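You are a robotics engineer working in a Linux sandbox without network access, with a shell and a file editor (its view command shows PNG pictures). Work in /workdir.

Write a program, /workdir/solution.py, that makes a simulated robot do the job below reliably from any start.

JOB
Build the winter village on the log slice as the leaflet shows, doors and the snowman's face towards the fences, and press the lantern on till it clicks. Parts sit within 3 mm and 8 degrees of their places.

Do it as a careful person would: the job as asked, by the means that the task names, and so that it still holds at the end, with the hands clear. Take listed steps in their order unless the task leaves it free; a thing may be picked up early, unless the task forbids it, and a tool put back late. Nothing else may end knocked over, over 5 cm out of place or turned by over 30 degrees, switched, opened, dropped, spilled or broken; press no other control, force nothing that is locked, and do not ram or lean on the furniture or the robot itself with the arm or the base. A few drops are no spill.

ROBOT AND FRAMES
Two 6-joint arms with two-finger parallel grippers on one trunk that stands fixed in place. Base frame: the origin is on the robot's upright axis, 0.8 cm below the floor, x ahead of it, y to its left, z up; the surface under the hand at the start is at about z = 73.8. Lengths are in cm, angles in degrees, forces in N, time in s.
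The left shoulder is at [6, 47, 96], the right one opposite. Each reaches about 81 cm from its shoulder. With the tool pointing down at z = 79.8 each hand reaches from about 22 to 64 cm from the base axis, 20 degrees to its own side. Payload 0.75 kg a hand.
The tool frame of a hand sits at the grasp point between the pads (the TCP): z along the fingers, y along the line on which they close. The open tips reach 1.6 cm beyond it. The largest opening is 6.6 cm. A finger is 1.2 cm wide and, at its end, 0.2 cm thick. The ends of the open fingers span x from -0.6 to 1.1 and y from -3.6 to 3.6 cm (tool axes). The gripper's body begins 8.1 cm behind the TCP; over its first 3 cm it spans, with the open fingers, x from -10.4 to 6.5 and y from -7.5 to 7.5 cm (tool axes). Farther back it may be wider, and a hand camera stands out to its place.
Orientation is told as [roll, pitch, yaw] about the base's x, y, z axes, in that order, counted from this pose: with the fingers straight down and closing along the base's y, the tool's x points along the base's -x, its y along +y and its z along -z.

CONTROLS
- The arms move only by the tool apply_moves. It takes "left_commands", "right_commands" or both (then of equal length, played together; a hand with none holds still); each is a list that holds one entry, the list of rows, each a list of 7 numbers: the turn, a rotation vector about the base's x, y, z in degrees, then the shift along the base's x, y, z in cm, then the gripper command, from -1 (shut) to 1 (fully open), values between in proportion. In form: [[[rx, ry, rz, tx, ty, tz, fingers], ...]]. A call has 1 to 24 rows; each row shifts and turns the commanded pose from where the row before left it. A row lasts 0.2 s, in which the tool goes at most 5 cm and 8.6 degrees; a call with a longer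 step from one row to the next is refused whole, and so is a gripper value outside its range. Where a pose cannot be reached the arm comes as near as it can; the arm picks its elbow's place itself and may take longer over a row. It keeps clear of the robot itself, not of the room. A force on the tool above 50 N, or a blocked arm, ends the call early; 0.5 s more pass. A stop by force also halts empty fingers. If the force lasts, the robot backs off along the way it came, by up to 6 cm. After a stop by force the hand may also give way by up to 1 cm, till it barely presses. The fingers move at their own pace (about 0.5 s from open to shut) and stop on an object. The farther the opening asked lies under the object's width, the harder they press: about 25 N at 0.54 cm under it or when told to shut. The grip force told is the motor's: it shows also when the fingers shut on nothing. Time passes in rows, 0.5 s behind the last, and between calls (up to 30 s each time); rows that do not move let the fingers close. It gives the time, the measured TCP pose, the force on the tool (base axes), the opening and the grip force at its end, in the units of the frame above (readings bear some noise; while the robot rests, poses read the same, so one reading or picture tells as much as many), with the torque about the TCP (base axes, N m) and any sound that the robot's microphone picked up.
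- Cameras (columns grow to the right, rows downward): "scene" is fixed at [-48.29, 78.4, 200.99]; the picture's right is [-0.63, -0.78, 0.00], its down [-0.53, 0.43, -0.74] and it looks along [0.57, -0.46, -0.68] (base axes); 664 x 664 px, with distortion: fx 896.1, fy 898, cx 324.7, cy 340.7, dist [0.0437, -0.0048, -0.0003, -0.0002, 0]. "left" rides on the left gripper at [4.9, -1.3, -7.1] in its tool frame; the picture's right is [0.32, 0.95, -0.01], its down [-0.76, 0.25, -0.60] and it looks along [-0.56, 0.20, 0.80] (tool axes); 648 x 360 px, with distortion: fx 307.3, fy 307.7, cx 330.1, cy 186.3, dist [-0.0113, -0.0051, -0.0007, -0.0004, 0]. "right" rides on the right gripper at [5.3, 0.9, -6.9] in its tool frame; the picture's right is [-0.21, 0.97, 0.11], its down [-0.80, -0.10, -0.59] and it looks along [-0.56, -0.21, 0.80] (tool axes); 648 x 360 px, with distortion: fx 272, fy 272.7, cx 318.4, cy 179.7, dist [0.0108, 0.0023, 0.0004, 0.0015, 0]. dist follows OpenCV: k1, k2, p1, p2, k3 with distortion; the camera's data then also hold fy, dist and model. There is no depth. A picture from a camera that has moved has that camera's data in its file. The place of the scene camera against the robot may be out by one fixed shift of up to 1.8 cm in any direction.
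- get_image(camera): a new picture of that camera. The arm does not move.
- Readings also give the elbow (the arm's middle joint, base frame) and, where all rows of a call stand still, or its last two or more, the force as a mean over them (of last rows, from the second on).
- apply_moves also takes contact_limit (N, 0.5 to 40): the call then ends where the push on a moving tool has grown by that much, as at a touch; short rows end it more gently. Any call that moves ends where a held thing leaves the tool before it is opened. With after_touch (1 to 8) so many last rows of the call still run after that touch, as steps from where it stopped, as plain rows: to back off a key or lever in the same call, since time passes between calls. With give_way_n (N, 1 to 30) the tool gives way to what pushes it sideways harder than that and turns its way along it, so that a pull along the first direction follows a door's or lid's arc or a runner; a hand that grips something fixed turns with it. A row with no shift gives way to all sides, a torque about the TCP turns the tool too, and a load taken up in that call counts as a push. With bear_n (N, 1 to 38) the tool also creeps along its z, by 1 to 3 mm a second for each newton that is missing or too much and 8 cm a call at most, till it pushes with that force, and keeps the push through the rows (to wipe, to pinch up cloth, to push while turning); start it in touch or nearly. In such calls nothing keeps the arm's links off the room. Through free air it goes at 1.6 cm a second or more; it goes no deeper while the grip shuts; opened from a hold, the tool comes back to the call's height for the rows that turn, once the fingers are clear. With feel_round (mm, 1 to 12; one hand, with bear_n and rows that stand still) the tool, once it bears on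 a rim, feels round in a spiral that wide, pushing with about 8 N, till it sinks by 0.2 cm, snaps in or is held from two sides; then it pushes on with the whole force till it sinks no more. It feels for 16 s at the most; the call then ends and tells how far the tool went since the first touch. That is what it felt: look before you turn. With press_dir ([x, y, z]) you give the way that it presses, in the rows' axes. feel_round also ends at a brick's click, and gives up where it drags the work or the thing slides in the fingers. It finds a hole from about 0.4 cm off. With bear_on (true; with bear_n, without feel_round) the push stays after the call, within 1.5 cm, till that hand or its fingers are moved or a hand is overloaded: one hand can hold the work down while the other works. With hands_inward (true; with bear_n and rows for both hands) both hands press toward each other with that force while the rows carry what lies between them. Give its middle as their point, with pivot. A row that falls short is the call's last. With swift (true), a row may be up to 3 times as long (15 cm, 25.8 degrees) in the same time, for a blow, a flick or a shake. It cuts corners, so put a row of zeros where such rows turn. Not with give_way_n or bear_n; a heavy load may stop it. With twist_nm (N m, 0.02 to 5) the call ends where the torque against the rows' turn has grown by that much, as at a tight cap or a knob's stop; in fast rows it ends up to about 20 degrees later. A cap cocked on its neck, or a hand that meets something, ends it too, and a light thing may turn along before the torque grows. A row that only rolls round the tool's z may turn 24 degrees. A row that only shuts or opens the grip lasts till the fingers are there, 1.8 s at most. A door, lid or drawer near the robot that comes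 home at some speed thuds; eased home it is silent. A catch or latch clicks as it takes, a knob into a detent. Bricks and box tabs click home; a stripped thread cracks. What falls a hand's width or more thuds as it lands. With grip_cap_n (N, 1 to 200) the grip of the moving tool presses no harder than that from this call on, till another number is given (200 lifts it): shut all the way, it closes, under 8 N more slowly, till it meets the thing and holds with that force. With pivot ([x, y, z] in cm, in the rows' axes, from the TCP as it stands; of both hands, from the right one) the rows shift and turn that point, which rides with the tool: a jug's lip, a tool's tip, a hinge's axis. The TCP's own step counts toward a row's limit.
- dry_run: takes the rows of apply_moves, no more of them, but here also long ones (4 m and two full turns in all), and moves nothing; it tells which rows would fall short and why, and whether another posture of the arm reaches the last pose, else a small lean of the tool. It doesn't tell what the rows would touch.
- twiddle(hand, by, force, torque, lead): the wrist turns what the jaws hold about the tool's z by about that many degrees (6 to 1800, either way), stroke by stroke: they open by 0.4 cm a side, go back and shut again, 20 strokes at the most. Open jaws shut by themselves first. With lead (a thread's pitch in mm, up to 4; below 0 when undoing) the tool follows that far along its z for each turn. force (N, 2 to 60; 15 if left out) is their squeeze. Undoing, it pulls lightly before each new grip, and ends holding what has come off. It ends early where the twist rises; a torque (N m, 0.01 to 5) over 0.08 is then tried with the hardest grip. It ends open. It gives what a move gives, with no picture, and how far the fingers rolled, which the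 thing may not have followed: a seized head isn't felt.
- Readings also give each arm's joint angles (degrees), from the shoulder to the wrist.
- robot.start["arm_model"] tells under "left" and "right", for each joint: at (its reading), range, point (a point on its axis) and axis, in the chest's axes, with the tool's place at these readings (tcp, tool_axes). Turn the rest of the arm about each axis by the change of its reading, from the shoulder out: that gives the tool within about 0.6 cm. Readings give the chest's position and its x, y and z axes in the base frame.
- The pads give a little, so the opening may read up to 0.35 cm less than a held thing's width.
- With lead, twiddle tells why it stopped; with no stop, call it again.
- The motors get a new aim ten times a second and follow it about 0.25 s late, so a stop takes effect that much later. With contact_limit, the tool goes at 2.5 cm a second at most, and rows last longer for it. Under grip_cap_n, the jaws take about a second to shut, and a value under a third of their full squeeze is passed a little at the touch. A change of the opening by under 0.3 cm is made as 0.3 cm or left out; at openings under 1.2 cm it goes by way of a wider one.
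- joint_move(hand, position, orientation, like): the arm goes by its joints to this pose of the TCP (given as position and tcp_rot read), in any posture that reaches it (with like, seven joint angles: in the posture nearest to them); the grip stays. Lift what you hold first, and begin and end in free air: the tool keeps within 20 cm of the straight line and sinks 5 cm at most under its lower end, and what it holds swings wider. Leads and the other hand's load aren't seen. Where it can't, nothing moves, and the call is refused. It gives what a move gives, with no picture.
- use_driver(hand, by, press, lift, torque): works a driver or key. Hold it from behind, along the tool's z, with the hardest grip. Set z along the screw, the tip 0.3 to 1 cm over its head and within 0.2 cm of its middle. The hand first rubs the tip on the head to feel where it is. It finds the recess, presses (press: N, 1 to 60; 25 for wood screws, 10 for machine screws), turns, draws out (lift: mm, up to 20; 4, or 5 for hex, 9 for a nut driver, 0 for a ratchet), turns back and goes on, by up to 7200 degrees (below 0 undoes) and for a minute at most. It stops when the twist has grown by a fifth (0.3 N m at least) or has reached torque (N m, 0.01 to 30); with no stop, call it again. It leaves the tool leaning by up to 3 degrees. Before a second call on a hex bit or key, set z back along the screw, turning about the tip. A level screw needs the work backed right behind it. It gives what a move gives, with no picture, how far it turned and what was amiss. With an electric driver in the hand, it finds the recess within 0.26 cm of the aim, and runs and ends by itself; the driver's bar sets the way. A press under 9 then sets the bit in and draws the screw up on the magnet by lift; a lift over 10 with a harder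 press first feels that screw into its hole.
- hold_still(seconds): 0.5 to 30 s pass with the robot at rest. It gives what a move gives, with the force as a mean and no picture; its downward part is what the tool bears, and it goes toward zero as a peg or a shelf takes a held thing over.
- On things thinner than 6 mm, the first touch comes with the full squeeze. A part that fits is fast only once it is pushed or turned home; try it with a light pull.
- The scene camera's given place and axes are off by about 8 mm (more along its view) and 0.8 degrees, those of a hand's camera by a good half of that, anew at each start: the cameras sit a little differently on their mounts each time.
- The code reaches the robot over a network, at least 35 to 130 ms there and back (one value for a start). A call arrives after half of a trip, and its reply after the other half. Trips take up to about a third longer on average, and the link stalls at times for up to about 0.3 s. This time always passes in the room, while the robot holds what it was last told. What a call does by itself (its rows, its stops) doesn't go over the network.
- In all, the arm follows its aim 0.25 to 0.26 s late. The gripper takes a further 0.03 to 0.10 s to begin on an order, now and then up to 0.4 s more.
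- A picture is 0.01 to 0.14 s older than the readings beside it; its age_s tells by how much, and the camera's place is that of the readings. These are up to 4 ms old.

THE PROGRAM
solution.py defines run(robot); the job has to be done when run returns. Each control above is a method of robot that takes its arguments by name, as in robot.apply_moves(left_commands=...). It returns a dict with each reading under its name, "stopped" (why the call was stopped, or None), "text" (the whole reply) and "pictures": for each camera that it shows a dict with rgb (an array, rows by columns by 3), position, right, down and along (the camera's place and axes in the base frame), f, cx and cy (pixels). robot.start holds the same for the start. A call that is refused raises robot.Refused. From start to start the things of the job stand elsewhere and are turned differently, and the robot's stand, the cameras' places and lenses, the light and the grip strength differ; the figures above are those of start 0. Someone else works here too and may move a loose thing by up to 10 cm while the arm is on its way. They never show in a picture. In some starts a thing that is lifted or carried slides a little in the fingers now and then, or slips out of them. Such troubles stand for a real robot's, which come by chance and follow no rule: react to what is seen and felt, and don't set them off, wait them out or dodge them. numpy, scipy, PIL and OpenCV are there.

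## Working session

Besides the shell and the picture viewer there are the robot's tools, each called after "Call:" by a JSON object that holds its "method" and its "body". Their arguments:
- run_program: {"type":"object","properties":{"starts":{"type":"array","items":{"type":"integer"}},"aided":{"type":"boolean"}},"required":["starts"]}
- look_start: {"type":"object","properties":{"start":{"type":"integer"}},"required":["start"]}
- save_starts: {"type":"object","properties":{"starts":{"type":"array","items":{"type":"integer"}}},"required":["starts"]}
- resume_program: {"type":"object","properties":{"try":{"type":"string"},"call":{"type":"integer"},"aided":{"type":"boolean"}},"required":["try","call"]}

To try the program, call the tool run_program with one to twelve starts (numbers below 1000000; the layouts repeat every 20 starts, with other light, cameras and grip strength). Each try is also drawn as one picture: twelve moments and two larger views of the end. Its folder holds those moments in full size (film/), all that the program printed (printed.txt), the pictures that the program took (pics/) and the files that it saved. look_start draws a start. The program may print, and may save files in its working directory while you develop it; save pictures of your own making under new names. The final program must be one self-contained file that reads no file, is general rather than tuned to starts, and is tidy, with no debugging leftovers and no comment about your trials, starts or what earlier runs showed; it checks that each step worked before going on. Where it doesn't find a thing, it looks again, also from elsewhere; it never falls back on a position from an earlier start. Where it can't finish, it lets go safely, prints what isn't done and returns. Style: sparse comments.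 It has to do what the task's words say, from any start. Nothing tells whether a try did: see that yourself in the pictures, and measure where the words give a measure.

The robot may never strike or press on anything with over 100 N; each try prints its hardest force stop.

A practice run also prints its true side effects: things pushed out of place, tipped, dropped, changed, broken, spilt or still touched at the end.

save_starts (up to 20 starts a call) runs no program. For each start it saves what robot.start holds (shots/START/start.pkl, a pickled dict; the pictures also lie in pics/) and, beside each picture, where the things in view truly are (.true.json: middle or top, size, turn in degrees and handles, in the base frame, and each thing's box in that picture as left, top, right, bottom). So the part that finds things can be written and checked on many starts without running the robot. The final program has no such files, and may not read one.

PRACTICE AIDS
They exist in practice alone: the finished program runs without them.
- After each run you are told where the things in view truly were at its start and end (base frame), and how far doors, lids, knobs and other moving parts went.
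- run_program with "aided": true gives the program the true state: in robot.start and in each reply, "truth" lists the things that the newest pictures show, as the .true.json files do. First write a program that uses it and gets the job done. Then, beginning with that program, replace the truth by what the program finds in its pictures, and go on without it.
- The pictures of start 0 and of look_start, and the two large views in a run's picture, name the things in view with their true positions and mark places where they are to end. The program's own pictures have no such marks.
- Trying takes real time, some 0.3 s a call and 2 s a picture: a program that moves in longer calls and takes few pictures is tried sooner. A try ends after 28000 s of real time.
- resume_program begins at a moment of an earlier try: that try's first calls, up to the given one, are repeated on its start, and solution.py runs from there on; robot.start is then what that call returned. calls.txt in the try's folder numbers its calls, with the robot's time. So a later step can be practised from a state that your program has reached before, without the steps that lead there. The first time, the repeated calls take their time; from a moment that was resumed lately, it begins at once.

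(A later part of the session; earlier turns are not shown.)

```bash
cd /workdir && cat dev/src/60_handle.py dev/src/70_job.py
```

```text
# ---------------------------------------------------------------- handling

def withdraw(arm, part, opening):
    """Opens the fingers and lifts them clear of the part."""
    arm.set_fingers(opening)
    arm.load = None
    arm.go(raised(arm.tool, 1), raised(arm.tool, max(part.top + 3 - arm.tool[2, 3], 2)), pace=1.5, trust=1)


def fit_hold(site, arm, margin=0.05):
    """Looks how the held part sits in the fingers; it may have slid or swung between them. Gives the view."""
    part, (whole,) = arm.load, colour_code(site, [arm.look()])
    part.pose = arm.tool @ arm.hold
    views, axes = site.focused([whole], part), np.kron(np.eye(2), arm.tool[:3, :3])
    firm, loose = (axes / np.square(np.multiply(spread, [DEG] * 3 + [1] * 3)) @ axes.T
                   for spread in ([.8, 1, 1, .04, .04, .03], [1.5, 8, 1.5, .25, .05, .25]))
    T, _, met = fit(views, part.shape.edges, part.pose, firm, [4, 3, 2], arm.tool @ arm.first_hold)
    slides = [fit(views, part.shape.edges, raised(T, height), loose, [8, 6, 4, 3, 2]) for height in (0, .4, .8, -.35, -.7, -1.05)]
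    scores = [share - 0.08 * length((slid - T)[:3, 3]) for slid, _, share in slides]
    note('   hold met %.2f slid %.2f w %.2f' % (met, max(scores), arm.width), change(arm.first_hold, inverse(arm.tool) @ T) / ([DEG] * 3 + [.1] * 3), change(inverse(arm.tool) @ T, inverse(arm.tool) @ slides[np.argmax(scores)][0]) / ([DEG] * 3 + [.1] * 3))
    if max(scores) > max(met + (0.15 if part.kind.bristly else margin), 0.45):
        note('  SLID')
        T = slides[np.argmax(scores)][0]
        arm.first_hold = inverse(arm.tool) @ T
    part.pose, arm.hold = T, inverse(arm.tool) @ T
    return whole.without(part.hulls())


def pick(site, part, move):
    """Takes a part up. False if it is not there or the fingers miss it."""
    arm, kind, grasp = move.arm, part.kind, move.grasp
    opening = arm.opening = min(kind.spans[move.grip] + 1.6, WIDEST)
    tool = part.pose @ grasp
    above = max(part.top + 3 - tool[2, 3], 5)
    # a leaning hand sees the part only from farther back
    outlook = shift(above * (UP + max(-tool[2, 0], 0) * tool[:3, 0] * [1, 1, 0])) @ tool
    site.travel(arm, raised(outlook, max(1 - site.relief().gap(carried(outlook, hand_points(opening)), 1), 0)))
    for heights, spans in (((above, 2), (0.4, 1.5)), ((1.05, 0.05), (0.4,)), ((), ())):
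        if not track(site, part, colour_code(site, [arm.look()]), firmness(.3, 3, .15, .04), spans) and heights:
            withdraw(arm, part, opening)
            return False
        if heights:
            arm.go(*(raised(part.pose @ grasp, height) for height in heights))
    miss = change(arm.tool, part.pose @ grasp)[3:]
    if length(miss) > 0.2:
        arm.go(part.pose @ grasp)
    hold = inverse(arm.tool) @ part.pose
    arm.set_fingers(0, 4)
    note('  gripped', arm.width, 'miss', miss * 10, change(arm.tool, part.pose @ grasp)[3:] * 10)
    if abs(arm.width + 0.1 - kind.widths[move.grip]) > 0.4:
        withdraw(arm, part, opening)
        return False
    # the pads centre the part and square it up
    off = change(np.eye(4), shift(-TIP) @ hold @ grasp @ shift(TIP)) * [0, 1, kind.round, 1, 0, 1]
    arm.load, arm.hold = part, shift(TIP) @ motion(off) @ shift(-TIP) @ inverse(grasp)
    arm.first_hold = arm.hold
    if arm.go(raised(arm.tool, 1.2), pace=0.6, trust=1):
        arm.go(raised(arm.tool, 2.5))
    if arm.still_holds():
        fit_hold(site, arm, 0.02)
    return arm.still_holds()


def touch_down(arm):
    """Lowers the hand till what it holds is borne."""
    for _ in range(4):
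        height = arm.tool[2, 3]
        arm.go(raised(arm.tool, -0.3), pace=0.3, trust=0)
        note('  touched', (height - arm.tool[2, 3]) * 10, arm.force)
        if height - arm.tool[2, 3] < 0.15:
            return


def set_down(site, arm, pose):
    """Rests the held part at a pose."""
    site.travel(arm, raised(pose, 3) @ inverse(arm.hold))
    for height in (0.7, 0.1):
        if not arm.still_holds():
            return
        fit_hold(site, arm)
        arm.go(raised(pose, height) @ inverse(arm.hold), pace=0.4)
    touch_down(arm)


class Entry:
    """One try at putting the held part home: a corner first, sideways to the walls, then down.

    Each further try comes from another side and sweeps a longer way.
    """

    def __init__(self, site, place, move, attempt):
        self.site, self.place, self.move, self.arm, self.attempt = site, place, move, move.arm, attempt
        self.depth, self.sees_slice = KINDS[place.name].depth, False
        self.way, self.tilt = move.entries[attempt % len(move.entries)]
        if self.tilt.any():
            self.start = -(0.19 + 0.04 * min(attempt, 5)) * self.way
        else:
            self.start = 0.06 * min(attempt // 2, 3) * turn(2, 2.4 * attempt)[:3, 0]

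    def aim(self, height, aside, tilted=1):
        """The tool's pose that has the part at a height over the mouth of its place."""
        near = motion([*tilted * self.tilt, *aside[:2], self.depth + height])
        return self.place.seat(self.site.slice) @ near @ self.move.turned @ inverse(self.arm.hold)

    @property
    def offset(self):
        return (inverse(self.place.seat(self.site.slice)) @ self.arm.tool @ self.arm.hold)[:3, 3] - self.depth * UP

    def approach(self):
        site, arm, base = self.site, self.arm, self.place.base
        if self.attempt:
            arm.go(raised(arm.tool, 1), self.aim(2.8, self.start - 0.5 * self.way), pace=0.8, trust=1)
        else:
            site.travel(arm, self.aim(4, self.start - 0.6 * self.way))
        views = []
        for height, back in ((1.4, 0.25), (0.45, 0.04), (None, 0)):
            if not arm.still_holds():
                return False
            views.append(fit_hold(site, arm))
            self.sees_slice |= site.track_slice(views[-2:]) > 0.3
            if base:
                track(site, base.part, views, firmness(.3, .5, .05, .03), ())
            if height:
                arm.go(self.aim(height, self.start - back * self.way), pace=0.6)
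        miss = self.offset - self.start
        if length(miss[:2]) > 0.13 or miss[2] > 0.65:
            arm.go(self.aim(0.3, self.start), pace=0.3)
        note('  at mouth', miss * 10, (self.offset - self.start) * 10, 'way', self.way[:2], change(self.aim(0, self.start), arm.tool)[:3] / DEG)
        return self.sees_slice

    def slide_in(self):
        arm, start = self.arm, self.start
        if not self.tilt.any():
            for height in (-0.15, -0.5):
                arm.go(self.aim(height, start), pace=0.15, trust=0)
                note('  pecked', self.offset * 10, arm.force)
            return
        end = 0.08 * self.way - start / 2
        arm.go(self.aim(-0.15, start), self.aim(-0.2, end), self.aim(-0.45, end), pace=0.12, trust=0)
        note('  slid in', self.offset * 10, arm.force)
        if self.offset[2] > -0.3 and np.min(self.offset[:2] * np.sign(self.way[:2])) < 0.12:
            arm.go(raised(arm.tool, 0.02), self.aim(self.offset[2] - 0.05, end + 0.18 * self.way),
                   self.aim(-0.5, end + 0.09 * self.way), pace=0.12, trust=0)
            note('  pushed', self.offset * 10, arm.force)
        if self.offset[2] > -0.3 and length(self.offset[:2]) < 0.2:
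            self.wiggle(-0.5, 1)

    def wiggle(self, height, tilted):
        arm, middle = self.arm, self.aim(height, self.offset / 2, tilted)
        circle = [motion([0, 0, 0.025 * np.sin(1.5 * a), *0.15 * turn(2, a)[:2, 0], 0]) for a in np.arange(1, 9) * np.pi / 4]
        arm.go(*middle @ arm.hold @ circle @ inverse(arm.hold), middle, pace=0.5, trust=0)
        note('  wiggled', self.offset * 10, arm.force)

    def run(self):
        """True if the part is down in its place."""
        arm = self.arm
        if not self.approach():
            return False
        self.slide_in()
        if self.offset[2] > -0.22 or not arm.still_holds():
            return False
        aside = self.offset / 2
        arm.go(self.aim(0.05 - self.depth, aside, 0.7), self.aim(-0.2 - self.depth, aside, 0), pace=0.35, trust=0)
        note('  down', (self.offset + self.depth * UP) * 10, arm.force)
        if self.offset[2] < -0.15 - self.depth:
            touch_down(arm)
        elif 0.12 - self.depth < self.offset[2] < -0.22:
            self.wiggle(-self.depth - 0.35, 0)
        if not arm.still_holds():
            return False
        felt = self.offset[2]
        fit_hold(self.site, arm)
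        return max(felt, self.offset[2]) < 0.25 - self.depth or self.place.name == 'lantern' and self.site.clicked


def insert(site, place, move):
    """Tries to put the held part home. False if that fails and the hand still holds it."""
    for attempt in range(8):
        entry = Entry(site, place, move, attempt)
        if entry.run() or not move.arm.still_holds():
            note(' RESULT', place.name, 'attempt', attempt)
            return True
        if not entry.sees_slice:
            break
    note(' RESULT', place.name, 'attempt', 9)
    return False


def carry(site, part, place, move):
    """Makes one move of a plan. False if it is not known where the part then is."""
    arm, origin = move.arm, part.pose
    if pick(site, part, move):
        if move.rest is not None:
            set_down(site, arm, move.rest @ move.turned)
        else:
            part.dislike = part.dislike + 5 * move.alike
            if not insert(site, place, move):
                set_down(site, arm, origin)
    if not arm.load:
        return False
    held = arm.still_holds()
    if not held:
        note(' DROPPED')
    withdraw(arm, part, part.kind.spans[move.grip] + 1.2)
    return held


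def fingertip_poses(site, points, width, *without):
    """The arm and the poses, as upright as can be, that bring the fingertips to each of the points."""
    relief, found = site.relief(*without), []
    for arm in site.arms:
        angles = grid(np.arange(0, 360, 10) * DEG, np.arange(-50, 51, 5) * DEG)
        poses = tool_pose(np.array(points)[:, None], *angles.T) @ shift(-TIP)
        free = arm.reaches(poses) & arm.reaches(raised(poses, 7)) & (relief.gap(carried(raised(poses, 0.8), hand_points(width)), 1) > 0)
        costs = np.where(free.all(0), (angles[:, 1] / (15 * DEG)) ** 2 + arm.tightness(poses).max(0), np.inf)
        found.append((costs.min(), arm, poses[:, costs.argmin()]))
    cost, arm, poses = min(found, key=lambda option: option[0])
    if not np.isfinite(cost):
        raise Unfinished('no hand gets at the spot')
    return arm, poses


def press_home(site, lantern):
    """Presses on the lantern's cap with the fingertips, harder step by step, till it clicks."""
    arm, (touch,) = fingertip_poses(site, carried(lantern.pose, 2.05 * UP[None]), 3, lantern)
    touch = inverse(shift(lantern.middle)) @ touch
    arm.opening = 3
    site.travel(arm, shift(lantern.middle + 3.5 * UP) @ touch)
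    for height in (1.8, 0.8):
        if not track(site, lantern, colour_code(site, [arm.look()]), firmness(.3, 1, .1, .04)):
            return
        arm.go(shift(lantern.middle + height * UP) @ touch, pace=0.6)
    arm.set_fingers(0.8)
    arm.go(shift(lantern.middle - 0.15 * UP) @ touch, pace=0.2, trust=0)
    goal = shift(lantern.middle) @ touch @ shift(TIP)
    for _ in range(15):
        tip = arm.tool @ shift(TIP)
        rates = change(tip, arm.tool_at(arm.q + 1e-4 * np.eye(6)) @ shift(TIP)).T * 1e4
        miss = change(tip, goal)
        note('  press', -miss[3:] * 10, arm.force, arm.width)
        if arm.clicked or arm.reply['stopped'] or length(miss[3:]) > 0.8:
            break
        arm.lean_on(0.6 * np.linalg.solve(rates, miss * [1, 1, 1, 1, 1, 0]) - 0.35 * rates[5] / (rates[5] @ rates[5]))
    arm.lean_on(-arm.strain)
    note('  press eased', change(goal, arm.tool @ shift(TIP))[3:] * 10, arm.force, arm.width)
    withdraw(arm, lantern, 3.6)


def draw_near(site):
    """Drags the slice a little by the fingertips in a bore, if that brings its places within reach. False if not."""
    way = best_drag(site)
    if way is None:
        return False
    arm, (start, end) = fingertip_poses(site, way, 0)
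    arm.opening = 0
    site.travel(arm, raised(start, 4))
    for height in (1.5, 0):
        arm.go(raised(start, height), pace=0.6, trust=0.5 * (height > 0))
    arm.go(end, pace=0.4, trust=0)
    note('  dragged', way, change(end, arm.tool)[3:] * 10)
    arm.go(shift(0.4 * unit(way[0] - way[1])) @ arm.tool, raised(arm.tool, 4), trust=1)
    sight_slice(site)
    note('  slice moved', change(site.home, site.slice) / ([DEG] * 3 + [1] * 3))
    return True


# ---------------------------------------------------------------- the job

def sits(site, place, part):
    """Whether the part's known pose is that of its place."""
    miss = inverse(place.pose(site.slice)) @ part.pose
    offset = carried(miss, part.shape.middle[None])[0] - part.shape.middle
    turned = abs(wrap(heading(miss), 2 * np.pi / (1 if part.kind.mark else len(part.kind.turns))))
    note('  sits', part.name, offset * 10, 'tilt', np.arccos(min(miss[2, 2], 1)) / DEG, 'turned', turned / DEG)
    return (length(offset[:2]) < 0.3 and -0.4 < offset[2] < 0.22 and miss[2, 2] > np.cos(6 * DEG)
            and (turned < 5 * DEG or part.kind.round and not part.kind.mark))


def check(site, part):
    """Looks where a part is that should be standing at its known pose."""
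    views = look_around(site, part.middle, [(17, -35, 15), (17, 45, 15)])
    if site.bears(part) and site.track_slice(views) < SLICE_SEEN:
        sight_slice(site)
    if not track(site, part, views, firmness(2, 5, .15, .15), (0.4, 1)):
        find_again(site, part)
    elif not face_front(site, part, views):
        face_front(site, part, views + look_around(site, part.middle, ALL_ROUND))


def make_sure(site, place):
    """Looks at the part in a place, and builds again what no longer sits."""
    check(site, place.part)
    if not sits(site, place, place.part):
        place.part = None
        if place.base:
            make_sure(site, place.base)
        assemble(site, place)


def assemble(site, place):
    for _ in range(7):
        part, move = next_move(site, place)
        note('PLAN', part.name, move.arm.name, 'cost', move.cost, 'grip', move.grip, 'lean', np.arcsin(-move.grasp[2, 0]) / DEG, 'rest' if move.rest is not None else '')
        if not np.isfinite(move.cost):
            if draw_near(site):
                continue
            raise Unfinished(f'no hand can bring the {part.name} to its place')
        known = carry(site, part, place, move)
        latched = place.name == 'lantern' and site.clicked
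        if not latched:
            (check if known else find_again)(site, part)
        if latched or sits(site, place, part):
            place.part = part
            return
        if site.bears(part) or known and move.rest is None:
            sight_slice(site)
            if place.base:
                make_sure(site, place.base)
    raise Unfinished(f'the {place.name} does not go into its place')


def fix_lantern(site, place):
    """Presses the lantern till it clicks. From then on it is one piece with its post."""
    for _ in range(3):
        if not site.clicked:
            press_home(site, place.part)
        if site.clicked:
            break
        make_sure(site, place)
    else:
        raise Unfinished('the lantern does not click')
    site.parts.remove(place.part)
    site.places.remove(place)
    place.base.name = place.base.part.name = 'lamp'
    make_sure(site, place.base)


def build(site):
    calibrate(site)
    survey(site)
    draw_near(site)
    for place in list(site.places):
        assemble(site, place)
        if place.name == 'lantern':
            fix_lantern(site, place)
    note('PLAN inspection left cost 0 grip 0 lean 0')
    for place in site.places:
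        if all(other.base is not place for other in site.places):
            make_sure(site, place)


def stand_clear(site):
    """Rests what a hand still holds on whatever is under it, and takes the hand away."""
    arm = site.busy
    if arm and arm.load:
        part = arm.load
        if arm.still_holds():
            arm.go(raised(arm.tool, 0.3 - max(site.relief(part).gap(carried(part.pose, part.shape.skin), 0), 0)), trust=0)
            touch_down(arm)
        withdraw(arm, part, arm.width + 1.5)
    if arm:
        site.park(arm)


def run(robot):
    site = Site(robot)
    for stage in (build, stand_clear):
        try:
            stage(site)
        except (Unfinished, robot.Refused) as reason:
            note('UNFINISHED', reason)
            missing = ', '.join(place.name for place in site.places if not place.part)
            print(f'Not finished: {reason}. Not in place: {missing or "nothing"}. Lantern clicked: {site.clicked}.')
```

```bash
cd /workdir && cat dev/src/35_find.py dev/src/50_survey.py dev/src/25_parts.py; cat dev/u1.py
```

```text
# ---------------------------------------------------------------- finding parts

# brightness, redness and blueness against the mat's colour (logarithms), then their spreads
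PAINTS = {
    'white': (.15, .22, .05, .32, .055, .06), 'wood': (0, .31, -.11, .45, .09, .12),
    'red': (-.55, 1.05, .08, .35, .38, .25), 'brown': (-.45, .47, -.08, .4, .12, .09),
    'blue': (-.55, -.13, .44, .36, .15, .14), 'teal': (-.9, -.15, .14, .45, .15, .07),
    'fir': (-1.15, .08, -.09, .48, .075, .06), 'black': (-1.0, .13, .06, .32, .09, .06),
    'yellow': (-.3, .35, -.5, .3, .11, .25), 'mat': (-.3, .005, -.012, .33, .03, .03),
}


def paint_table(views):
    """For each colour code of one camera, the chance of each paint; common colours are background."""
    codes = np.concatenate([view.codes[view.work > 0][::5] for view in views])
    common = np.bincount(codes, minlength=3 * 32 ** 3).reshape(3, -1)
    common = common / (common.sum(1, keepdims=True) + 1)
    levels = grid(*[np.arange(4, 256, 8)] * 3) + 15
    tones = np.log(levels) @ [[1 / 3, 1, 0], [1 / 3, -1, -1], [1 / 3, 0, 1]]
    tones -= np.median(tones[codes[codes // 32 ** 3 == 1] - 32 ** 3], 0)
    common[0] *= tones[:, 0] > np.quantile(tones[codes[codes < 32 ** 3], 0], 0.6) - 0.5
    common[1] *= tones[:, 1] < 0.1
    mean, spread = np.hsplit(np.array(list(PAINTS.values())), 2)
    chance = (1 + np.sum(((tones[:, None] - mean) / spread) ** 2, 2) / 10) ** -6.5
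    chance *= 32 / spread.prod(1) / levels.prod(1)[:, None]
    total = chance.sum(1) + 2 / levels.prod(1)
    table = chance / (total + common)[..., None]
    table[..., -1] = chance[:, -1] / total
    return np.float32(table).reshape(-1, len(PAINTS))


def find_mat(views, S):
    """The pose of the green mat's top, turned about like the slice."""
    spots = grid(np.arange(-45, 45.1, 0.4), np.arange(-22, 22.1, 0.4), [MAT])
    beside = carried(S, grid(np.r_[-30:-19, 20:31], np.arange(-7, 8), [MAT]))
    greens = []
    for view in views:
        redness = np.log((view.smooth[..., 0] + 15) / (view.smooth[..., 1] + 15))
        greens.append(np.float32((redness < np.quantile(sample(redness, view.pixels(beside)), 0.2) + 0.18) - 0.15) * view.clear)
    best = (-np.inf, None)
    for T in S @ turn(2, np.arange(-35, 36) * DEG):
        votes = sum(sample(green, view.pixels(carried(T, spots))) for view, green in zip(views, greens))
        votes = cv2.blur(votes.reshape(226, 111), tuple(np.int32(5 * MAT_HALF[::-1])), borderType=cv2.BORDER_CONSTANT)
        if votes.max() > best[0]:
            best = (votes.max(), T @ shift(spots[votes.argmax()]))
    return best[1]


@functools.cache
def probes(shape):
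    """Points just inside and outside a shape, with what each paint counts for there."""
    names = np.array(list(PAINTS))
    own = np.clip([6 * np.mean(shape.paints == name) for name in names], 0, 1)
    inner, outer = shape.skin - 0.25 * shape.normals, shape.skin + 0.7 * shape.normals
    inside = np.flatnonzero((shape.distance(inner) < -0.15) & np.isin(shape.paints, names))[:40]
    outside = np.flatnonzero((shape.distance(outer) > 0.5) & (outer[:, 2] > 0))[:40]
    dark = np.isin(names, ['black', 'fir', 'teal', 'brown'])
    own = np.maximum(own, 0.5 * dark * (own[dark].max() > 0.9))
    weights = np.maximum(shape.paints[inside, None] == names, 0.4 * own) - 0.25 * (own < 0.1)
    return np.r_[inner[inside], outer[outside]], np.r_[weights, np.tile(-0.8 * own, (40, 1))]


def paint_votes(views, points, weights):
    """The weighted paints that the views show at sets of points, as a mean for each set."""
    kinds, kind = np.unique(np.float32(weights), axis=0, return_inverse=True)
    points = np.float32(points)
    total, seen = np.zeros(points.shape[:-1], np.float32), np.float32(0.7)
    for view in views:
        pixels = view.pixels(points)
        clear = sample(view.clear, pixels, cv2.INTER_NEAREST)
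        if kinds.tobytes() not in view.tables:
            view.tables[kinds.tobytes()] = view.tables[None] @ kinds.T
        total += clear * view.tables[kinds.tobytes()][sample(view.codes, pixels, cv2.INTER_NEAREST), kind.ravel()]
        seen = seen + clear
    return np.mean(total / seen, -1)


def likeness(views, shape, poses):
    """How well the colours in and around a shape fit at each of the poses, up to about 0.6."""
    points, weights = probes(shape)
    return 2 * paint_votes(views, carried(poses, points), weights)


def best_views(views, point, count):
    seeing = [view for view in views if sample(view.clear, view.pixels(point[None]))[0]]
    return sorted(seeing, key=lambda view: length(view.pose[:3, 3] - point))[:count]


def edge_presence(view, pixels, across):
    rise, run = (length(sample(view.smooth, pixels + step) - sample(view.smooth, pixels - step))
                 for step in (across, across[:, ::-1] * [1, -1]))
    return np.clip((rise - 2 * run - 6) / 25, 0, 1) * sample(view.clear, pixels)


def outline_score(views, shape, T):
    """Share of the outline along which the pictures have an edge that runs the same way."""
    present, seen = 0, 10
    for view in views:
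        pixels, across = across_edges(view, *shape.edges(view, T, creases=False))
        present += edge_presence(view, pixels, 1.5 * across).sum()
        seen += np.count_nonzero(sample(view.clear, pixels))
    return present / seen


def slide_to_edges(views, shape, T, span):
    """The pose within span cm of T, on the same level, whose outline meets the most edges."""
    steps = np.linspace(-span, span, 9)
    moves = nudged(T, grid([0], [0], steps[::2] / 4, steps, steps, [0])) @ inverse(T)
    scores = np.zeros(len(moves))
    for view in views:
        points, tangents, outward = shape.edges(view, T, creases=False)
        every = len(points) // 40 + 1
        across = across_edges(view, points[::every], tangents[::every], outward[::every])[1]
        across *= max(1.5, span / 5 * view.focal[0] / length(view.pose[:3, 3] - T[:3, 3]))
        scores += edge_presence(view, view.pixels(carried(moves, points[::every])), across).sum(1)
    return moves[np.argmax(scores)] @ T


def peaks(points, scores, apart, count):
    order, found = np.argsort(-scores), []
    while len(order) and len(found) < count:
        found.append(order[0])
        order = order[length(points[order] - points[order[0]]) > apart]
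    return found


def judge(views, shape, T):
    return max(likeness(views, shape, T), 0) ** 0.5 * outline_score(views, shape, T)


def candidates(views, shape, spots, attitudes, count=4):
    """The likeliest poses of a shape that rests on one of the spots, each with its score."""
    body = carried(attitudes[0], shape.corners)
    column = np.linspace(.15, .7, 5)[:, None] * body[:, 2].max() * UP
    ring = column + (length(body[:, :2]).max() + 1) * turn(2, np.arange(5) * 144 * DEG)[:, :3, 0]
    outside = probes(shape)[1][-5:]
    rough = paint_votes(views, spots[:, None] + np.r_[column, ring], np.r_[-outside, outside])
    leads = []
    for spot in spots[peaks(spots, rough, 2, 4 * count)]:
        chosen = best_views(views, spot + column[2], 8)
        if chosen:
            for step in (0.9, 0.5, 0.25):
                around = spot + step * grid([-1, 0, 1], [-1, 0, 1], [0])
                scores = likeness(chosen, shape, shift(around)[:, None] @ attitudes)
                spot = around[scores.max(1).argmax()]
            leads.append((spot, scores.max(0), chosen))
    found = []
    for index in peaks(np.array([lead[0] for lead in leads]), np.array([lead[1].max() for lead in leads]), 1, count):
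        spot, scores, chosen = leads[index]
        poses = [slide_to_edges(chosen, shape, shift(spot) @ attitudes[best], 0.8) for best in np.argsort(-scores)[:4]]
        T = max(poses, key=lambda T: outline_score(chosen, shape, T))
        T = fit(chosen, shape.edges, T, firmness(.3, 10, .3, .08), [4, 3, 2])[0]
        found.append((judge(chosen, shape, T), T))
    return found


# ---------------------------------------------------------------- looking for parts

@functools.cache
def rests(name):
    """The attitudes in which a part can lie on a level spot, upright first, each at many headings."""
    shape, kind = SHAPES[name], KINDS[name]
    planes = ConvexHull(shape.corners).equations
    centre = shape.skin[:, 2].mean() * UP
    heights = -planes @ np.r_[centre, 1]
    feet = centre + heights[:, None] * planes[:, :3]
    steady = np.max(feet @ planes[:, :3].T + planes[:, 3], 1) < 1e-3
    alike = np.eye(4)[None] if kind.round and kind.mark else kind.turns
    downs, found = [-UP, UP], [turn(2, np.arange(0, 360 / len(kind.turns), 22.5) * DEG)]
    if name == 'hat':
        found.append(raised(turn(0, np.pi), shape.high[2])[None])
    for index in sorted(np.flatnonzero(steady), key=heights.__getitem__):
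        down = planes[index, :3]
        if np.max(carried(alike, down[None]) @ np.transpose(downs)) < 0.9:
            downs.append(down)
            tipped = motion([*unit(np.cross(down, -UP)) * np.arccos(-down[2]), 0, 0, heights[index]]) @ shift(-centre)
            found.append(turn(2, np.arange(0, 360, 22.5) * DEG) @ tipped)
    return found


def colour_code(site, views):
    for view in views:
        view.encode(site.slice, site.mat)
        view.tables = view.arm.tables
    return views


def look_over_mat(site):
    views = []
    for arm in site.arms[::-1]:
        side = -np.sign(arm.shoulder[1])
        for x, y, *wish in [(27, 8, 24, -110, 0), (27, -8, 22, -120, 10), (31, -10, 22, -45, 20), (27, 8, 22, -45, 20),
                            (27, 0, 28, 0, -15), (27, 8, 22, 30, 20), (27, -8, 22, 30, 20), (14, -11, 22, 45, -15),
                            (14, -11, 22, 130, 5), (31, -10, 22, 120, 10), (27, 8, 24, 110, 0)]:
            views.append(site.look_at(arm, carried(site.mat, np.array([[side * x, y, 2]]))[0], *wish))
    return colour_code(site, [view for view in views if view])


def look_around(site, target, wishes):
    """Views of a spot from the arm that is at work, or else from the nearer one."""
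    arm = min(site.arms, key=lambda arm: length(target - arm.shoulder) - 12 * (arm is site.busy))
    return colour_code(site, [view for view in (site.look_at(arm, target, *wish) for wish in wishes) if view])


def sight_slice(site):
    """Finds the slice anew, wherever it has got to."""
    views = look_around(site, site.slice[:3, 3], [(26, 45, 10), (28, 0, 0), (24, -40, 20)])
    S, _, met = max((find_slice(view, site.slice) for view in views), key=lambda found: found[2], default=(None, None, 0))
    if met > 0.35:
        site.move_slice(shift([*S[:2, 3], site.slice[2, 3]]) @ turn(2, heading(S)))
    if site.track_slice(views) < SLICE_SEEN:
        raise Unfinished('the log slice is lost from sight')


def face_front(site, part, views):
    """Turns a part's pose to where its door or nose is seen. False if that is not clear."""
    if not part.kind.mark:
        return True
    first, last, aside, colours = part.kind.mark
    points = np.linspace(first, last, 5) + np.array([0, -aside, aside])[:, None, None] * [1, 0, 0]
    turns = turn(2, np.arange(0, 360, 3) * DEG) if part.kind.round else part.kind.turns
    totals, counts = np.full(len(turns), 0.4), np.full(len(turns), 2.0)
    for view in site.focused(views, part):
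        eye = carried(inverse(part.pose), view.pose[None, :3, 3])[0]
        pixels = view.pixels(carried(part.pose @ turns[:, None], points))
        marks = carried(turns, points[0]).reshape(-1, 3)
        seen = sample(view.clear, pixels).all(1) & (length(pixels[:, 1] - pixels[:, 2]) > 6)
        seen &= ~part.shape.hides(eye, marks + 0.4 * unit(eye - marks)).reshape(seen.shape)
        seen &= part.kind.round | (unit(eye @ turns[:, :3, :3] - first)[:, 1:2] < -0.2)
        tone = np.log(sample(view.smooth, pixels) + 15) @ colours
        totals += np.sum(np.clip(tone[:, 0] - tone[:, 1:].max(1), -0.1, 0.7) * seen, 1)
        counts += seen.sum(1)
    scores = totals / counts
    best = turns[scores.argmax()]
    away = wrap(heading(turns) - heading(best))
    near = abs(away) < 40 * DEG
    lead = scores.max() - scores[~near].max()
    note('   front', part.name, 'lead', lead, scores.max(), heading(best) / DEG)
    if lead > 0.15 or scores.max() > scores[0] + 0.1:
        part.pose = part.pose @ best @ turn(2, np.average(away, weights=near * np.maximum(scores - scores.max() / 2, 1e-9)))
    return lead > 0.15


def likeliest(site, name, views, spots, lying):
    """The best pose of a part on one of the spots, and its score against a sure one."""
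    others = [hull for part in site.parts for hull in part.hulls()]
    views = [view.without(others) for view in views] if lying else views
    spots = spots[Relief(others).height(spots, 0.6) == 0]
    spots[:, 2] = Relief(site.ground()).height(spots)
    found = []
    for attitudes in rests(name)[:None if lying else 1]:
        found += candidates(views, SHAPES[name], spots, attitudes)
    if name == 'lamp post':
        found += candidates(views, SHAPES[name], spots + RECESS * UP, rests(name)[0])
    found = [(score, T) for score, T in found if not any(map(Part(name, T).overlaps, site.parts))]
    score, T = max(found, key=lambda candidate: candidate[0], default=(0, None))
    return T, score / KINDS[name].sure


def sureness(part, views, T, met):
    """How sure a fit is, by its colours or by its edges; 1 is sure."""
    return max(judge(views, part.shape, T) / part.kind.sure, (met - 0.25) / 0.3)


def refit(site, part, views):
    """Fits a part that may be tilted, sunk in or propped up. Gives how sure that is."""
    views = site.focused(views, part)
    scatter = np.random.default_rng(0).normal(size=(20, 6)) * [.2, .2, .2, .4, .4, .4]
    starts = nudged(part.pose @ shift(part.shape.middle), scatter) @ shift(-part.shape.middle)
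    level = fit(views, part.shape.edges, part.pose, firmness(.3, 10, .3, .1), [3, 2, 2])
    free = max((fit(views, part.shape.edges, start, firmness(10, 10, .4, .4), [8, 5, 3, 2, 2])
                for start in [part.pose, *starts]), key=lambda found: found[2])
    part.pose, _, met = free if free[2] > level[2] + 0.07 else level
    note('   refit', level[2], free[2], change(level[0], free[0]) / ([DEG] * 3 + [.1] * 3), judge(views, part.shape, part.pose) / part.kind.sure)
    return sureness(part, views, part.pose, met)


ALL_ROUND = [(17, -110, 5), (17, -40, 20), (20, 0, -15), (17, 40, 20), (17, 115, 5)]


def search_near(site, part, span):
    """Looks closely round where a part is thought to be, and gives it the pose found. False if there is none."""
    middle = np.r_[part.middle[:2], min(part.middle[2], site.slice[2, 3] + 4)]
    views = look_around(site, middle, [(distance + span / 2, yaw, lean) for distance, yaw, lean in ALL_ROUND])
    if not views:
        return False
    steps = np.arange(-span, span, 0.7)
    T, score = likeliest(site, part.name, views, middle + grid(steps, steps, [0]), True)
    note('  search', part.name, span, score, T is not None and (T[:3, 3], T[2, 2]))
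    guesses = [Part(part.name, pose) for pose in (T, part.pose) if pose is not None]
    scores = [refit(site, guess, views) for guess in guesses]
    if max(scores) < 0.45:
        return False
    part.pose = guesses[np.argmax(scores)].pose
    clear = face_front(site, part, views)
    if span > 4 and not (clear and max(scores) > 1 and length(part.middle - middle) < 8 and part.pose[2, 2] > 0.99):
        return search_near(site, part, 4)
    return max(scores) > 0.7


def search_mat(site, part, views):
    """Finds a part anywhere on or beside the mat."""
    spots = carried(site.mat, grid(np.arange(-48, 48, .7), np.arange(-24, 20, .7), [0]))
    for lying in (False, True, True):
        T, score = likeliest(site, part.name, views, spots, lying)
        note('  found', part.name, score, T is not None and T[:3, 3])
        if T is None:
            continue
        part.pose = T
        spots = spots[length(spots[:, :2] - part.middle[:2]) > 3]
        if score > 1 and not lying and face_front(site, part, best_views(views, part.middle, 12)) or search_near(site, part, 4):
            return True
    return False


def survey(site):
    views = look_over_mat(site)
    site.home, site.mat = site.slice, find_mat(views[::2], site.slice)
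    colour_code(site, views)
    for arm in site.arms:
        arm.tables[None] = paint_table([view for view in views if view.arm is arm])
    for name in sorted((place.name for place in site.places), key=list(KINDS).index):
        part = Part(name, None)
        if not (search_mat(site, part, views) or search_mat(site, part, look_over_mat(site))):
            raise Unfinished(f'the {name} cannot be found')
        site.parts.append(part)
        if name == 'lamp post':
            site.post_hole = part.hulls()[0]


def track(site, part, views, prior, spans=(0.4,)):
    """Fits a part near its known pose. False if it is not there."""
    views = site.focused(views, part)
    if not views:
        return False
    starts = [part.pose] + [slide_to_edges(views, part.shape, part.pose, span) for span in spans]
    if part.kind.round:
        starts = [shift((start - part.pose)[:3, 3]) @ part.pose for start in starts]
    fits = [fit(views, part.shape.edges, start, prior, [5, 3, 2, 2]) for start in starts]
    T, _, met = max(fits, key=lambda found: found[2] + 0.04 * (found is fits[0]))
    there = sureness(part, views, T, met) > (0.35 if part.faint else 0.75)
    note('   track', part.name, 'met %.2f judge %.2f' % (met, judge(views, part.shape, T) / part.kind.sure), change(part.pose, T) / ([DEG] * 3 + [.1] * 3))
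    if there:
        part.pose = T
    return there


def find_again(site, part):
    """Looks for a part that is not where it was, in ever wider circles."""
    expected = part.middle
    site.parts.remove(part)
    if not (search_near(site, part, 16) or search_mat(site, part, look_over_mat(site))):
        raise Unfinished(f'the {part.name} cannot be found')
    part.faint = length(part.middle - expected) < 0.3
    site.parts.append(part)


# ---------------------------------------------------------------- the kit

def house(paint, long, wide, high, tenon, door, windows):
    """Door and windows are (wall, place along it, width, bottom, top); wall 0 faces -y."""
    solids = [box(paint, long, wide, 0, high), tenon]
    for colour, (wall, x, across, low, top) in [('door', door)] + [('window', window) for window in windows]:
        pane = box(colour, across, 0.1, low, top, x, 0.045 - (long if wall % 2 else wide) / 2)
        solids.append(Solid(colour, carried(turn(2, wall * np.pi / 2), pane.corners)))
    return Shape(*solids)


def gable(paint, long, *profile):
    return Solid(paint, [[x * long / 2, y * wide / 2, z] for wide, z in profile for x in (-1, 1) for y in (-1, 1)])


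def roof(paint, long, wide):
    return Shape(gable(paint, long, (wide, 0), (wide, .9), (.36 * wide, 2.25)),
                 gable('white', long + .11, (.38 * wide, 2.25), (.02, 3.05)))


def tree(paint, foot, *crown):
    return Shape(lathe('wood', (foot - .16, 0), (foot, .1), (foot, 2.55)), lathe(paint, *crown))


def picket(x):
    return Solid('white', carried(shift([x, 0, 0]) @ turn(2, np.pi / 2), gable('white', .6, (.84, .9), (.84, 3.8), (0, 4.3)).corners))


def face():
    nose = lathe('carrot', (.44, 1.1), (.08, 2.0), sides=8).corners
    eye = globe('black', .24, 0, -1, 1, sides=8).corners
    return [Solid('carrot', carried(shift(1.45 * UP) @ turn(0, np.pi / 2), nose)),
            Solid('black', eye + [-.42, -1.08, 1.85]), Solid('black', eye + [.42, -1.08, 1.85])]


SHAPES = {
    'fence': Shape(box('white', 5.6, 1.4, 0, 1), box('white', 5.6, .56, 2.7, 3.3), *map(picket, (-2.31, -.77, .77, 2.31))),
    'cottage': house('red', 4.19, 3.19, 3.8, box('wood', 2.18, 1.18, 3.7, 4.5), (0, .82, 1.05, .68, 2.8),
                     [(wall, x, .78, 1.82, 3.08) for wall, x in ((0, -1.23), (1, 0), (2, -1.23), (2, 1.23), (3, 0))]),
    'church': house('white', 4.99, 3.59, 4.4, box('wood', 2.95, 1.57, 4.3, 5.1), (0, 0, 1.1, .65, 2.85),
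                    [(wall, x, .95, 2, 3.55) for wall in (0, 2) for x in (-1.47, 1.47)]
                    + [(wall, 0, 1.05, 2.15, 3.65) for wall in (1, 3)]),
    'tower': house('white', 2.8, 2.8, 8.5, lathe('wood', (1, 8.4), (1, 9.08), (.76, 9.2)), (0, 0, 1.1, .62, 2.7),
                   [(wall, 0, 1.05, 6.25, 7.8) for wall in range(4)]),
    'spire': Shape(lathe('blue', (2.88, 0), (2.88, 1.1), (.28, 4.52)), globe('yellow', .54, 4.7, 4.4, 5, sides=8)),
    'brown roof': roof('brown', 4.8, 4),
    'blue roof': roof('blue', 5.6, 4.4),
    'snowman body': Shape(lathe('white', (2.45, 0), (2.59, .1), (2.59, 1.6)), globe('white', 3.5, 2.37, 1.1, 4),
                          lathe('wood', (.8, 3.9), (.8, 4.58), (.57, 4.7))),
    'snowman head': Shape(lathe('red', (2, 0), (2.18, .1), (2.18, .42), (2, .52)), globe('white', 2.5, 1.4, .4, 2.48),
                          lathe('white', (2, .4), (2, .8)), lathe('wood', (.6, 2.4), (.6, 2.96), (.39, 3.07)), *face()),
    'hat': Shape(lathe('black', (2.3, 0), (2.41, .07), (2.41, .16), (2.3, .22)), lathe('red', (1.63, .1), (1.63, .6)),
                 lathe('black', (1.56, .2), (1.63, 1.78))),
    'lamp post': Shape(lathe('black', (1.96, 0), (2.11, .1), (2.11, 1.2), (1.2, 1.6)), lathe('black', (1.2, 1), (1.2, 5.82)),
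                       lathe('black', (.6, 5.7), (.6, 6.5), (.4, 6.6))),
    'lantern': Shape(lathe('black', (1.45, 0), (1.6, .08), (1.6, .2)), lathe('yellow', (1.57, .1), (1.57, 1.73)),
                     lathe('black', (1.82, 1.72), (.2, 2.52))),
    'spruce': tree('teal', 2.42, (2.25, 2.92), (2.88, 3.14), (.28, 6.85)),
    'fir': tree('fir', 3.02, (3.08, 3.09), (3.95, 3.52), (.42, 8.83)),
}
SHAPES['lamp'] = Shape(*SHAPES['lamp post'].solids[:2],
                       *(Solid(solid.paint, solid.corners + 5.75 * UP) for solid in SHAPES['lantern'].solids))
import pickle, numpy as np, cv2, glob, json, sys, time
np.set_printoptions(precision=2,suppress=True,linewidth=190)
def loadlog(run):
    out=[]
    with open(f'/workdir/runs/{run}/log.pkl','rb') as f:
        while True:
            try: out.append(pickle.load(f))
            except Exception: break
    return out
def mont(ims,n,fn='/workdir/tmp/a.jpg'):
    ims=[np.uint8(np.clip(i,0,255)) for i in ims]
    while len(ims)%n: ims.append(np.zeros_like(ims[0]))
    cv2.imwrite(fn,np.vstack([np.hstack(ims[i:i+n]) for i in range(0,len(ims),n)])[...,::-1],[cv2.IMWRITE_JPEG_QUALITY,92])
def loadall(fn):
    out=[]
    with open(fn,'rb') as f:
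        while True:
            try: out.append(pickle.load(f))
            except Exception: break
    return out
def asview(d):
    v=View.__new__(View); v.__dict__.update(d); v.clear=v.frame.copy(); v.K=np.array([[v.focal[0],0,v.middle[0]],[0,v.focal[1],v.middle[1]],[0,0,1]]); v.smooth=cv2.GaussianBlur(np.float32(v.rgb),(0,0),.7); return v
def crop(v,c,half,size=320,gamma=.8):
    p=v.pixels(c); h=half*v.focal[0]/((c-v.pose[:3,3])@v.pose[:3,2]); k=size/2/h
    A=np.array([[-k,0,size/2+k*p[0]],[0,-k,size/2+k*p[1]]])
    return cv2.warpAffine(np.uint8(255*(v.rgb/255.)**gamma),A,(size,size),flags=cv2.INTER_CUBIC),A
for f in sorted(glob.glob('/workdir/dev/src/*.py')): exec(compile(open(f).read(),f,'exec'))
NAMES={'white church':'church','white tower':'tower','red cottage':'cottage','blue church roof':'blue roof','brown cottage roof':'brown roof','blue spire':'spire','tall green fir':'fir','small teal spruce':'spruce','snowman body':'snowman body','snowman head':'snowman head','top hat':'hat','lamp post':'lamp post','short picket fence':'fence','yellow lantern':'lantern'}
def overlay(v,sh,T,size=300,zoom=1.1,draw=True,gamma=.8):
    H=sh.corners[:,2].max(); im,A=crop(v,carried(T,np.array([[0,0,H/2]]))[0],length(sh.corners-[0,0,H/2]).max()*zoom,size,gamma)
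    if draw:
        for q in v.pixels(sh.edges(v,T)[0])@A[:,:2].T+A[:,2]: cv2.circle(im,tuple(np.rint(q).astype(int).tolist()),0,(255,0,255))
    return im
def loadset(run):
    S,parts,V=pickle.load(open(f'tmp/set_{run}.pkl','rb')); V=[asview(d) for d in V]
    for v in V: v.encode(S)
    for f in {v.focal[0] for v in V}:
        U=[v for v in V if v.focal[0]==f]; tb=paint_table(U)
        for v in U: v.table=tb
    return S,parts,V
def note(*a): print(*a)
class R: pass
def truth_of(s):
    out=[]
    for f in glob.glob(f'shots/{s%20}/pics/*.true.json'):
        j=json.load(open(f))
        for t in (j if isinstance(j,list) else j['things']):
            if not any(u['name']==t['name'] and length(np.subtract(u['centre'],t['centre']))<1 for u in out): out.append(t)
    return out
def loadviews(run):
    S,V=pickle.load(open(f'runs/{run}/views.pkl','rb')); V=[asview(d) for d in V]; s=int(run.split('start')[1])
    r=R(); r.start=pickle.load(open(f'shots/{s%20}/start.pkl','rb')); site=Site.__new__(Site); site.arms=[Arm(r,n) for n in('left','right')]; site.slice=S; site.parts=[]
    for v in V: v.arm=site.arms[v.arm=='right']
    site.views=V; site.mat=find_mat(V[::2],S); colour_code(site,V)
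    tr=truth_of(s); lg=tr[0]; G=S@inverse(shift([*lg['centre'][:2],lg['foot_top_z'][1]])@turn(2,lg['yaw']*DEG))
    parts=[(NAMES[t['name']],G@shift([*t['centre'][:2],t['foot_top_z'][0]])@turn(2,t['yaw']*DEG)@shift([0,.36*('head' in t['name']),0])) for t in tr if t['name'] in NAMES]
    return site,parts,V
class FakeArm: pass
def loadsnaps(run):
    S=loadall(f'runs/{run}/snaps.pkl'); tb=pickle.load(open(f'runs/{run}/tables.pkl','rb')); arms={}
    for n in tb: a=arms[n]=FakeArm(); a.name=n; a.tables={None:tb[n]}; a.load=None
    for s in S: s['A']=arms[s['arm']]
    return {s['n']:s for s in S}
def snapview(s):
    if 'v' not in s:
        v=s['v']=asview(s['view']); v.clear=s['view']['clear']; v.arm=s['A']; v.encode(s['slice'],s['mat']); v.tables=v.arm.tables
    return s['v']
def snapsite(s):
    site=Site.__new__(Site); site.slice,site.mat=s['slice'],s['mat']; site.parts=[Part(*p) for p in s['parts']]; site.places=leaflet(); site.arms=[]; return site
def sub(f,a,b):
    f=glob.glob('/workdir/dev/src/'+f+'*')[0]; s=open(f).read(); assert s.count(a)==1,(f,a,s.count(a)); open(f,'w').write(s.replace(a,b))
def topview(site,k=5,tag=''):
    im=np.full((85*k,130*k,3),255,np.uint8); P=lambda p:np.int32(np.c_[(65-p[:,1])*k,(85-p[:,0])*k])
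    for h,c in [(h,(0,150,0)) for h in site.ground()[1:]]+[(np.concatenate(p.hulls()),(200,0,0)) for p in site.parts]: cv2.polylines(im,[cv2.convexHull(P(h))],True,c)
    for p in site.parts: cv2.putText(im,p.name.split()[-1][:4],tuple(P(p.middle[None])[0].tolist()),0,.38,(0,0,0))
    for q in P(carried(site.slice,SLICE_POINTS)): cv2.circle(im,tuple(q.tolist()),0,(0,0,0))
    for a in site.arms:
        c=tuple(P(a.shoulder[None])[0].tolist()); cv2.circle(im,c,4,(0,0,255)); cv2.circle(im,c,60*k,(150,150,255))
    cv2.putText(im,str(tag),(5,20),0,.7,(0,0,0))
    return im
def showsnaps(run,ns,size=300,zoom=1.3,cols=4,S=None,draw=True):
    S=S or loadsnaps(run); keys=sorted(S); ims=[]
    for n in ns:
        s=S[n]; nx=S[keys[min(keys.index(n)+1,len(keys)-1)]]; v=snapview(s)
        if s['load'] is not None: p=Part(s['parts'][s['load']][0],v.tool@s['hold'])
        elif s['part'] is not None: p=Part(*s['parts'][s['part']])
        else: p=None
        im=overlay(v,p.shape,p.pose,size,zoom,draw) if p else cv2.resize(v.rgb[::-1,::-1][:,144:504],(size,size))
        im=np.ascontiguousarray(im); cv2.putText(im,str(n),(3,14),0,.5,(255,255,0)); ims.append(im)
    mont(ims,cols); return S
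def truecentre(s,p,far=3):
    lg=[t for t in s['truth'] if t['name']=='log slice']
    if lg: lg=lg[0]; truecentre.G=s['slice']@inverse(shift([*lg['centre'][:2],lg['foot_top_z'][1]])@turn(2,lg['yaw']*DEG))
    c=[(carried(truecentre.G,np.array([t['centre']]))[0],t) for t in s['truth'] if NAMES.get(t['name'])==p.name]
    c=[x for x in c if length(x[0]-p.middle)<far]
    return c[0] if c else (None,None)
```

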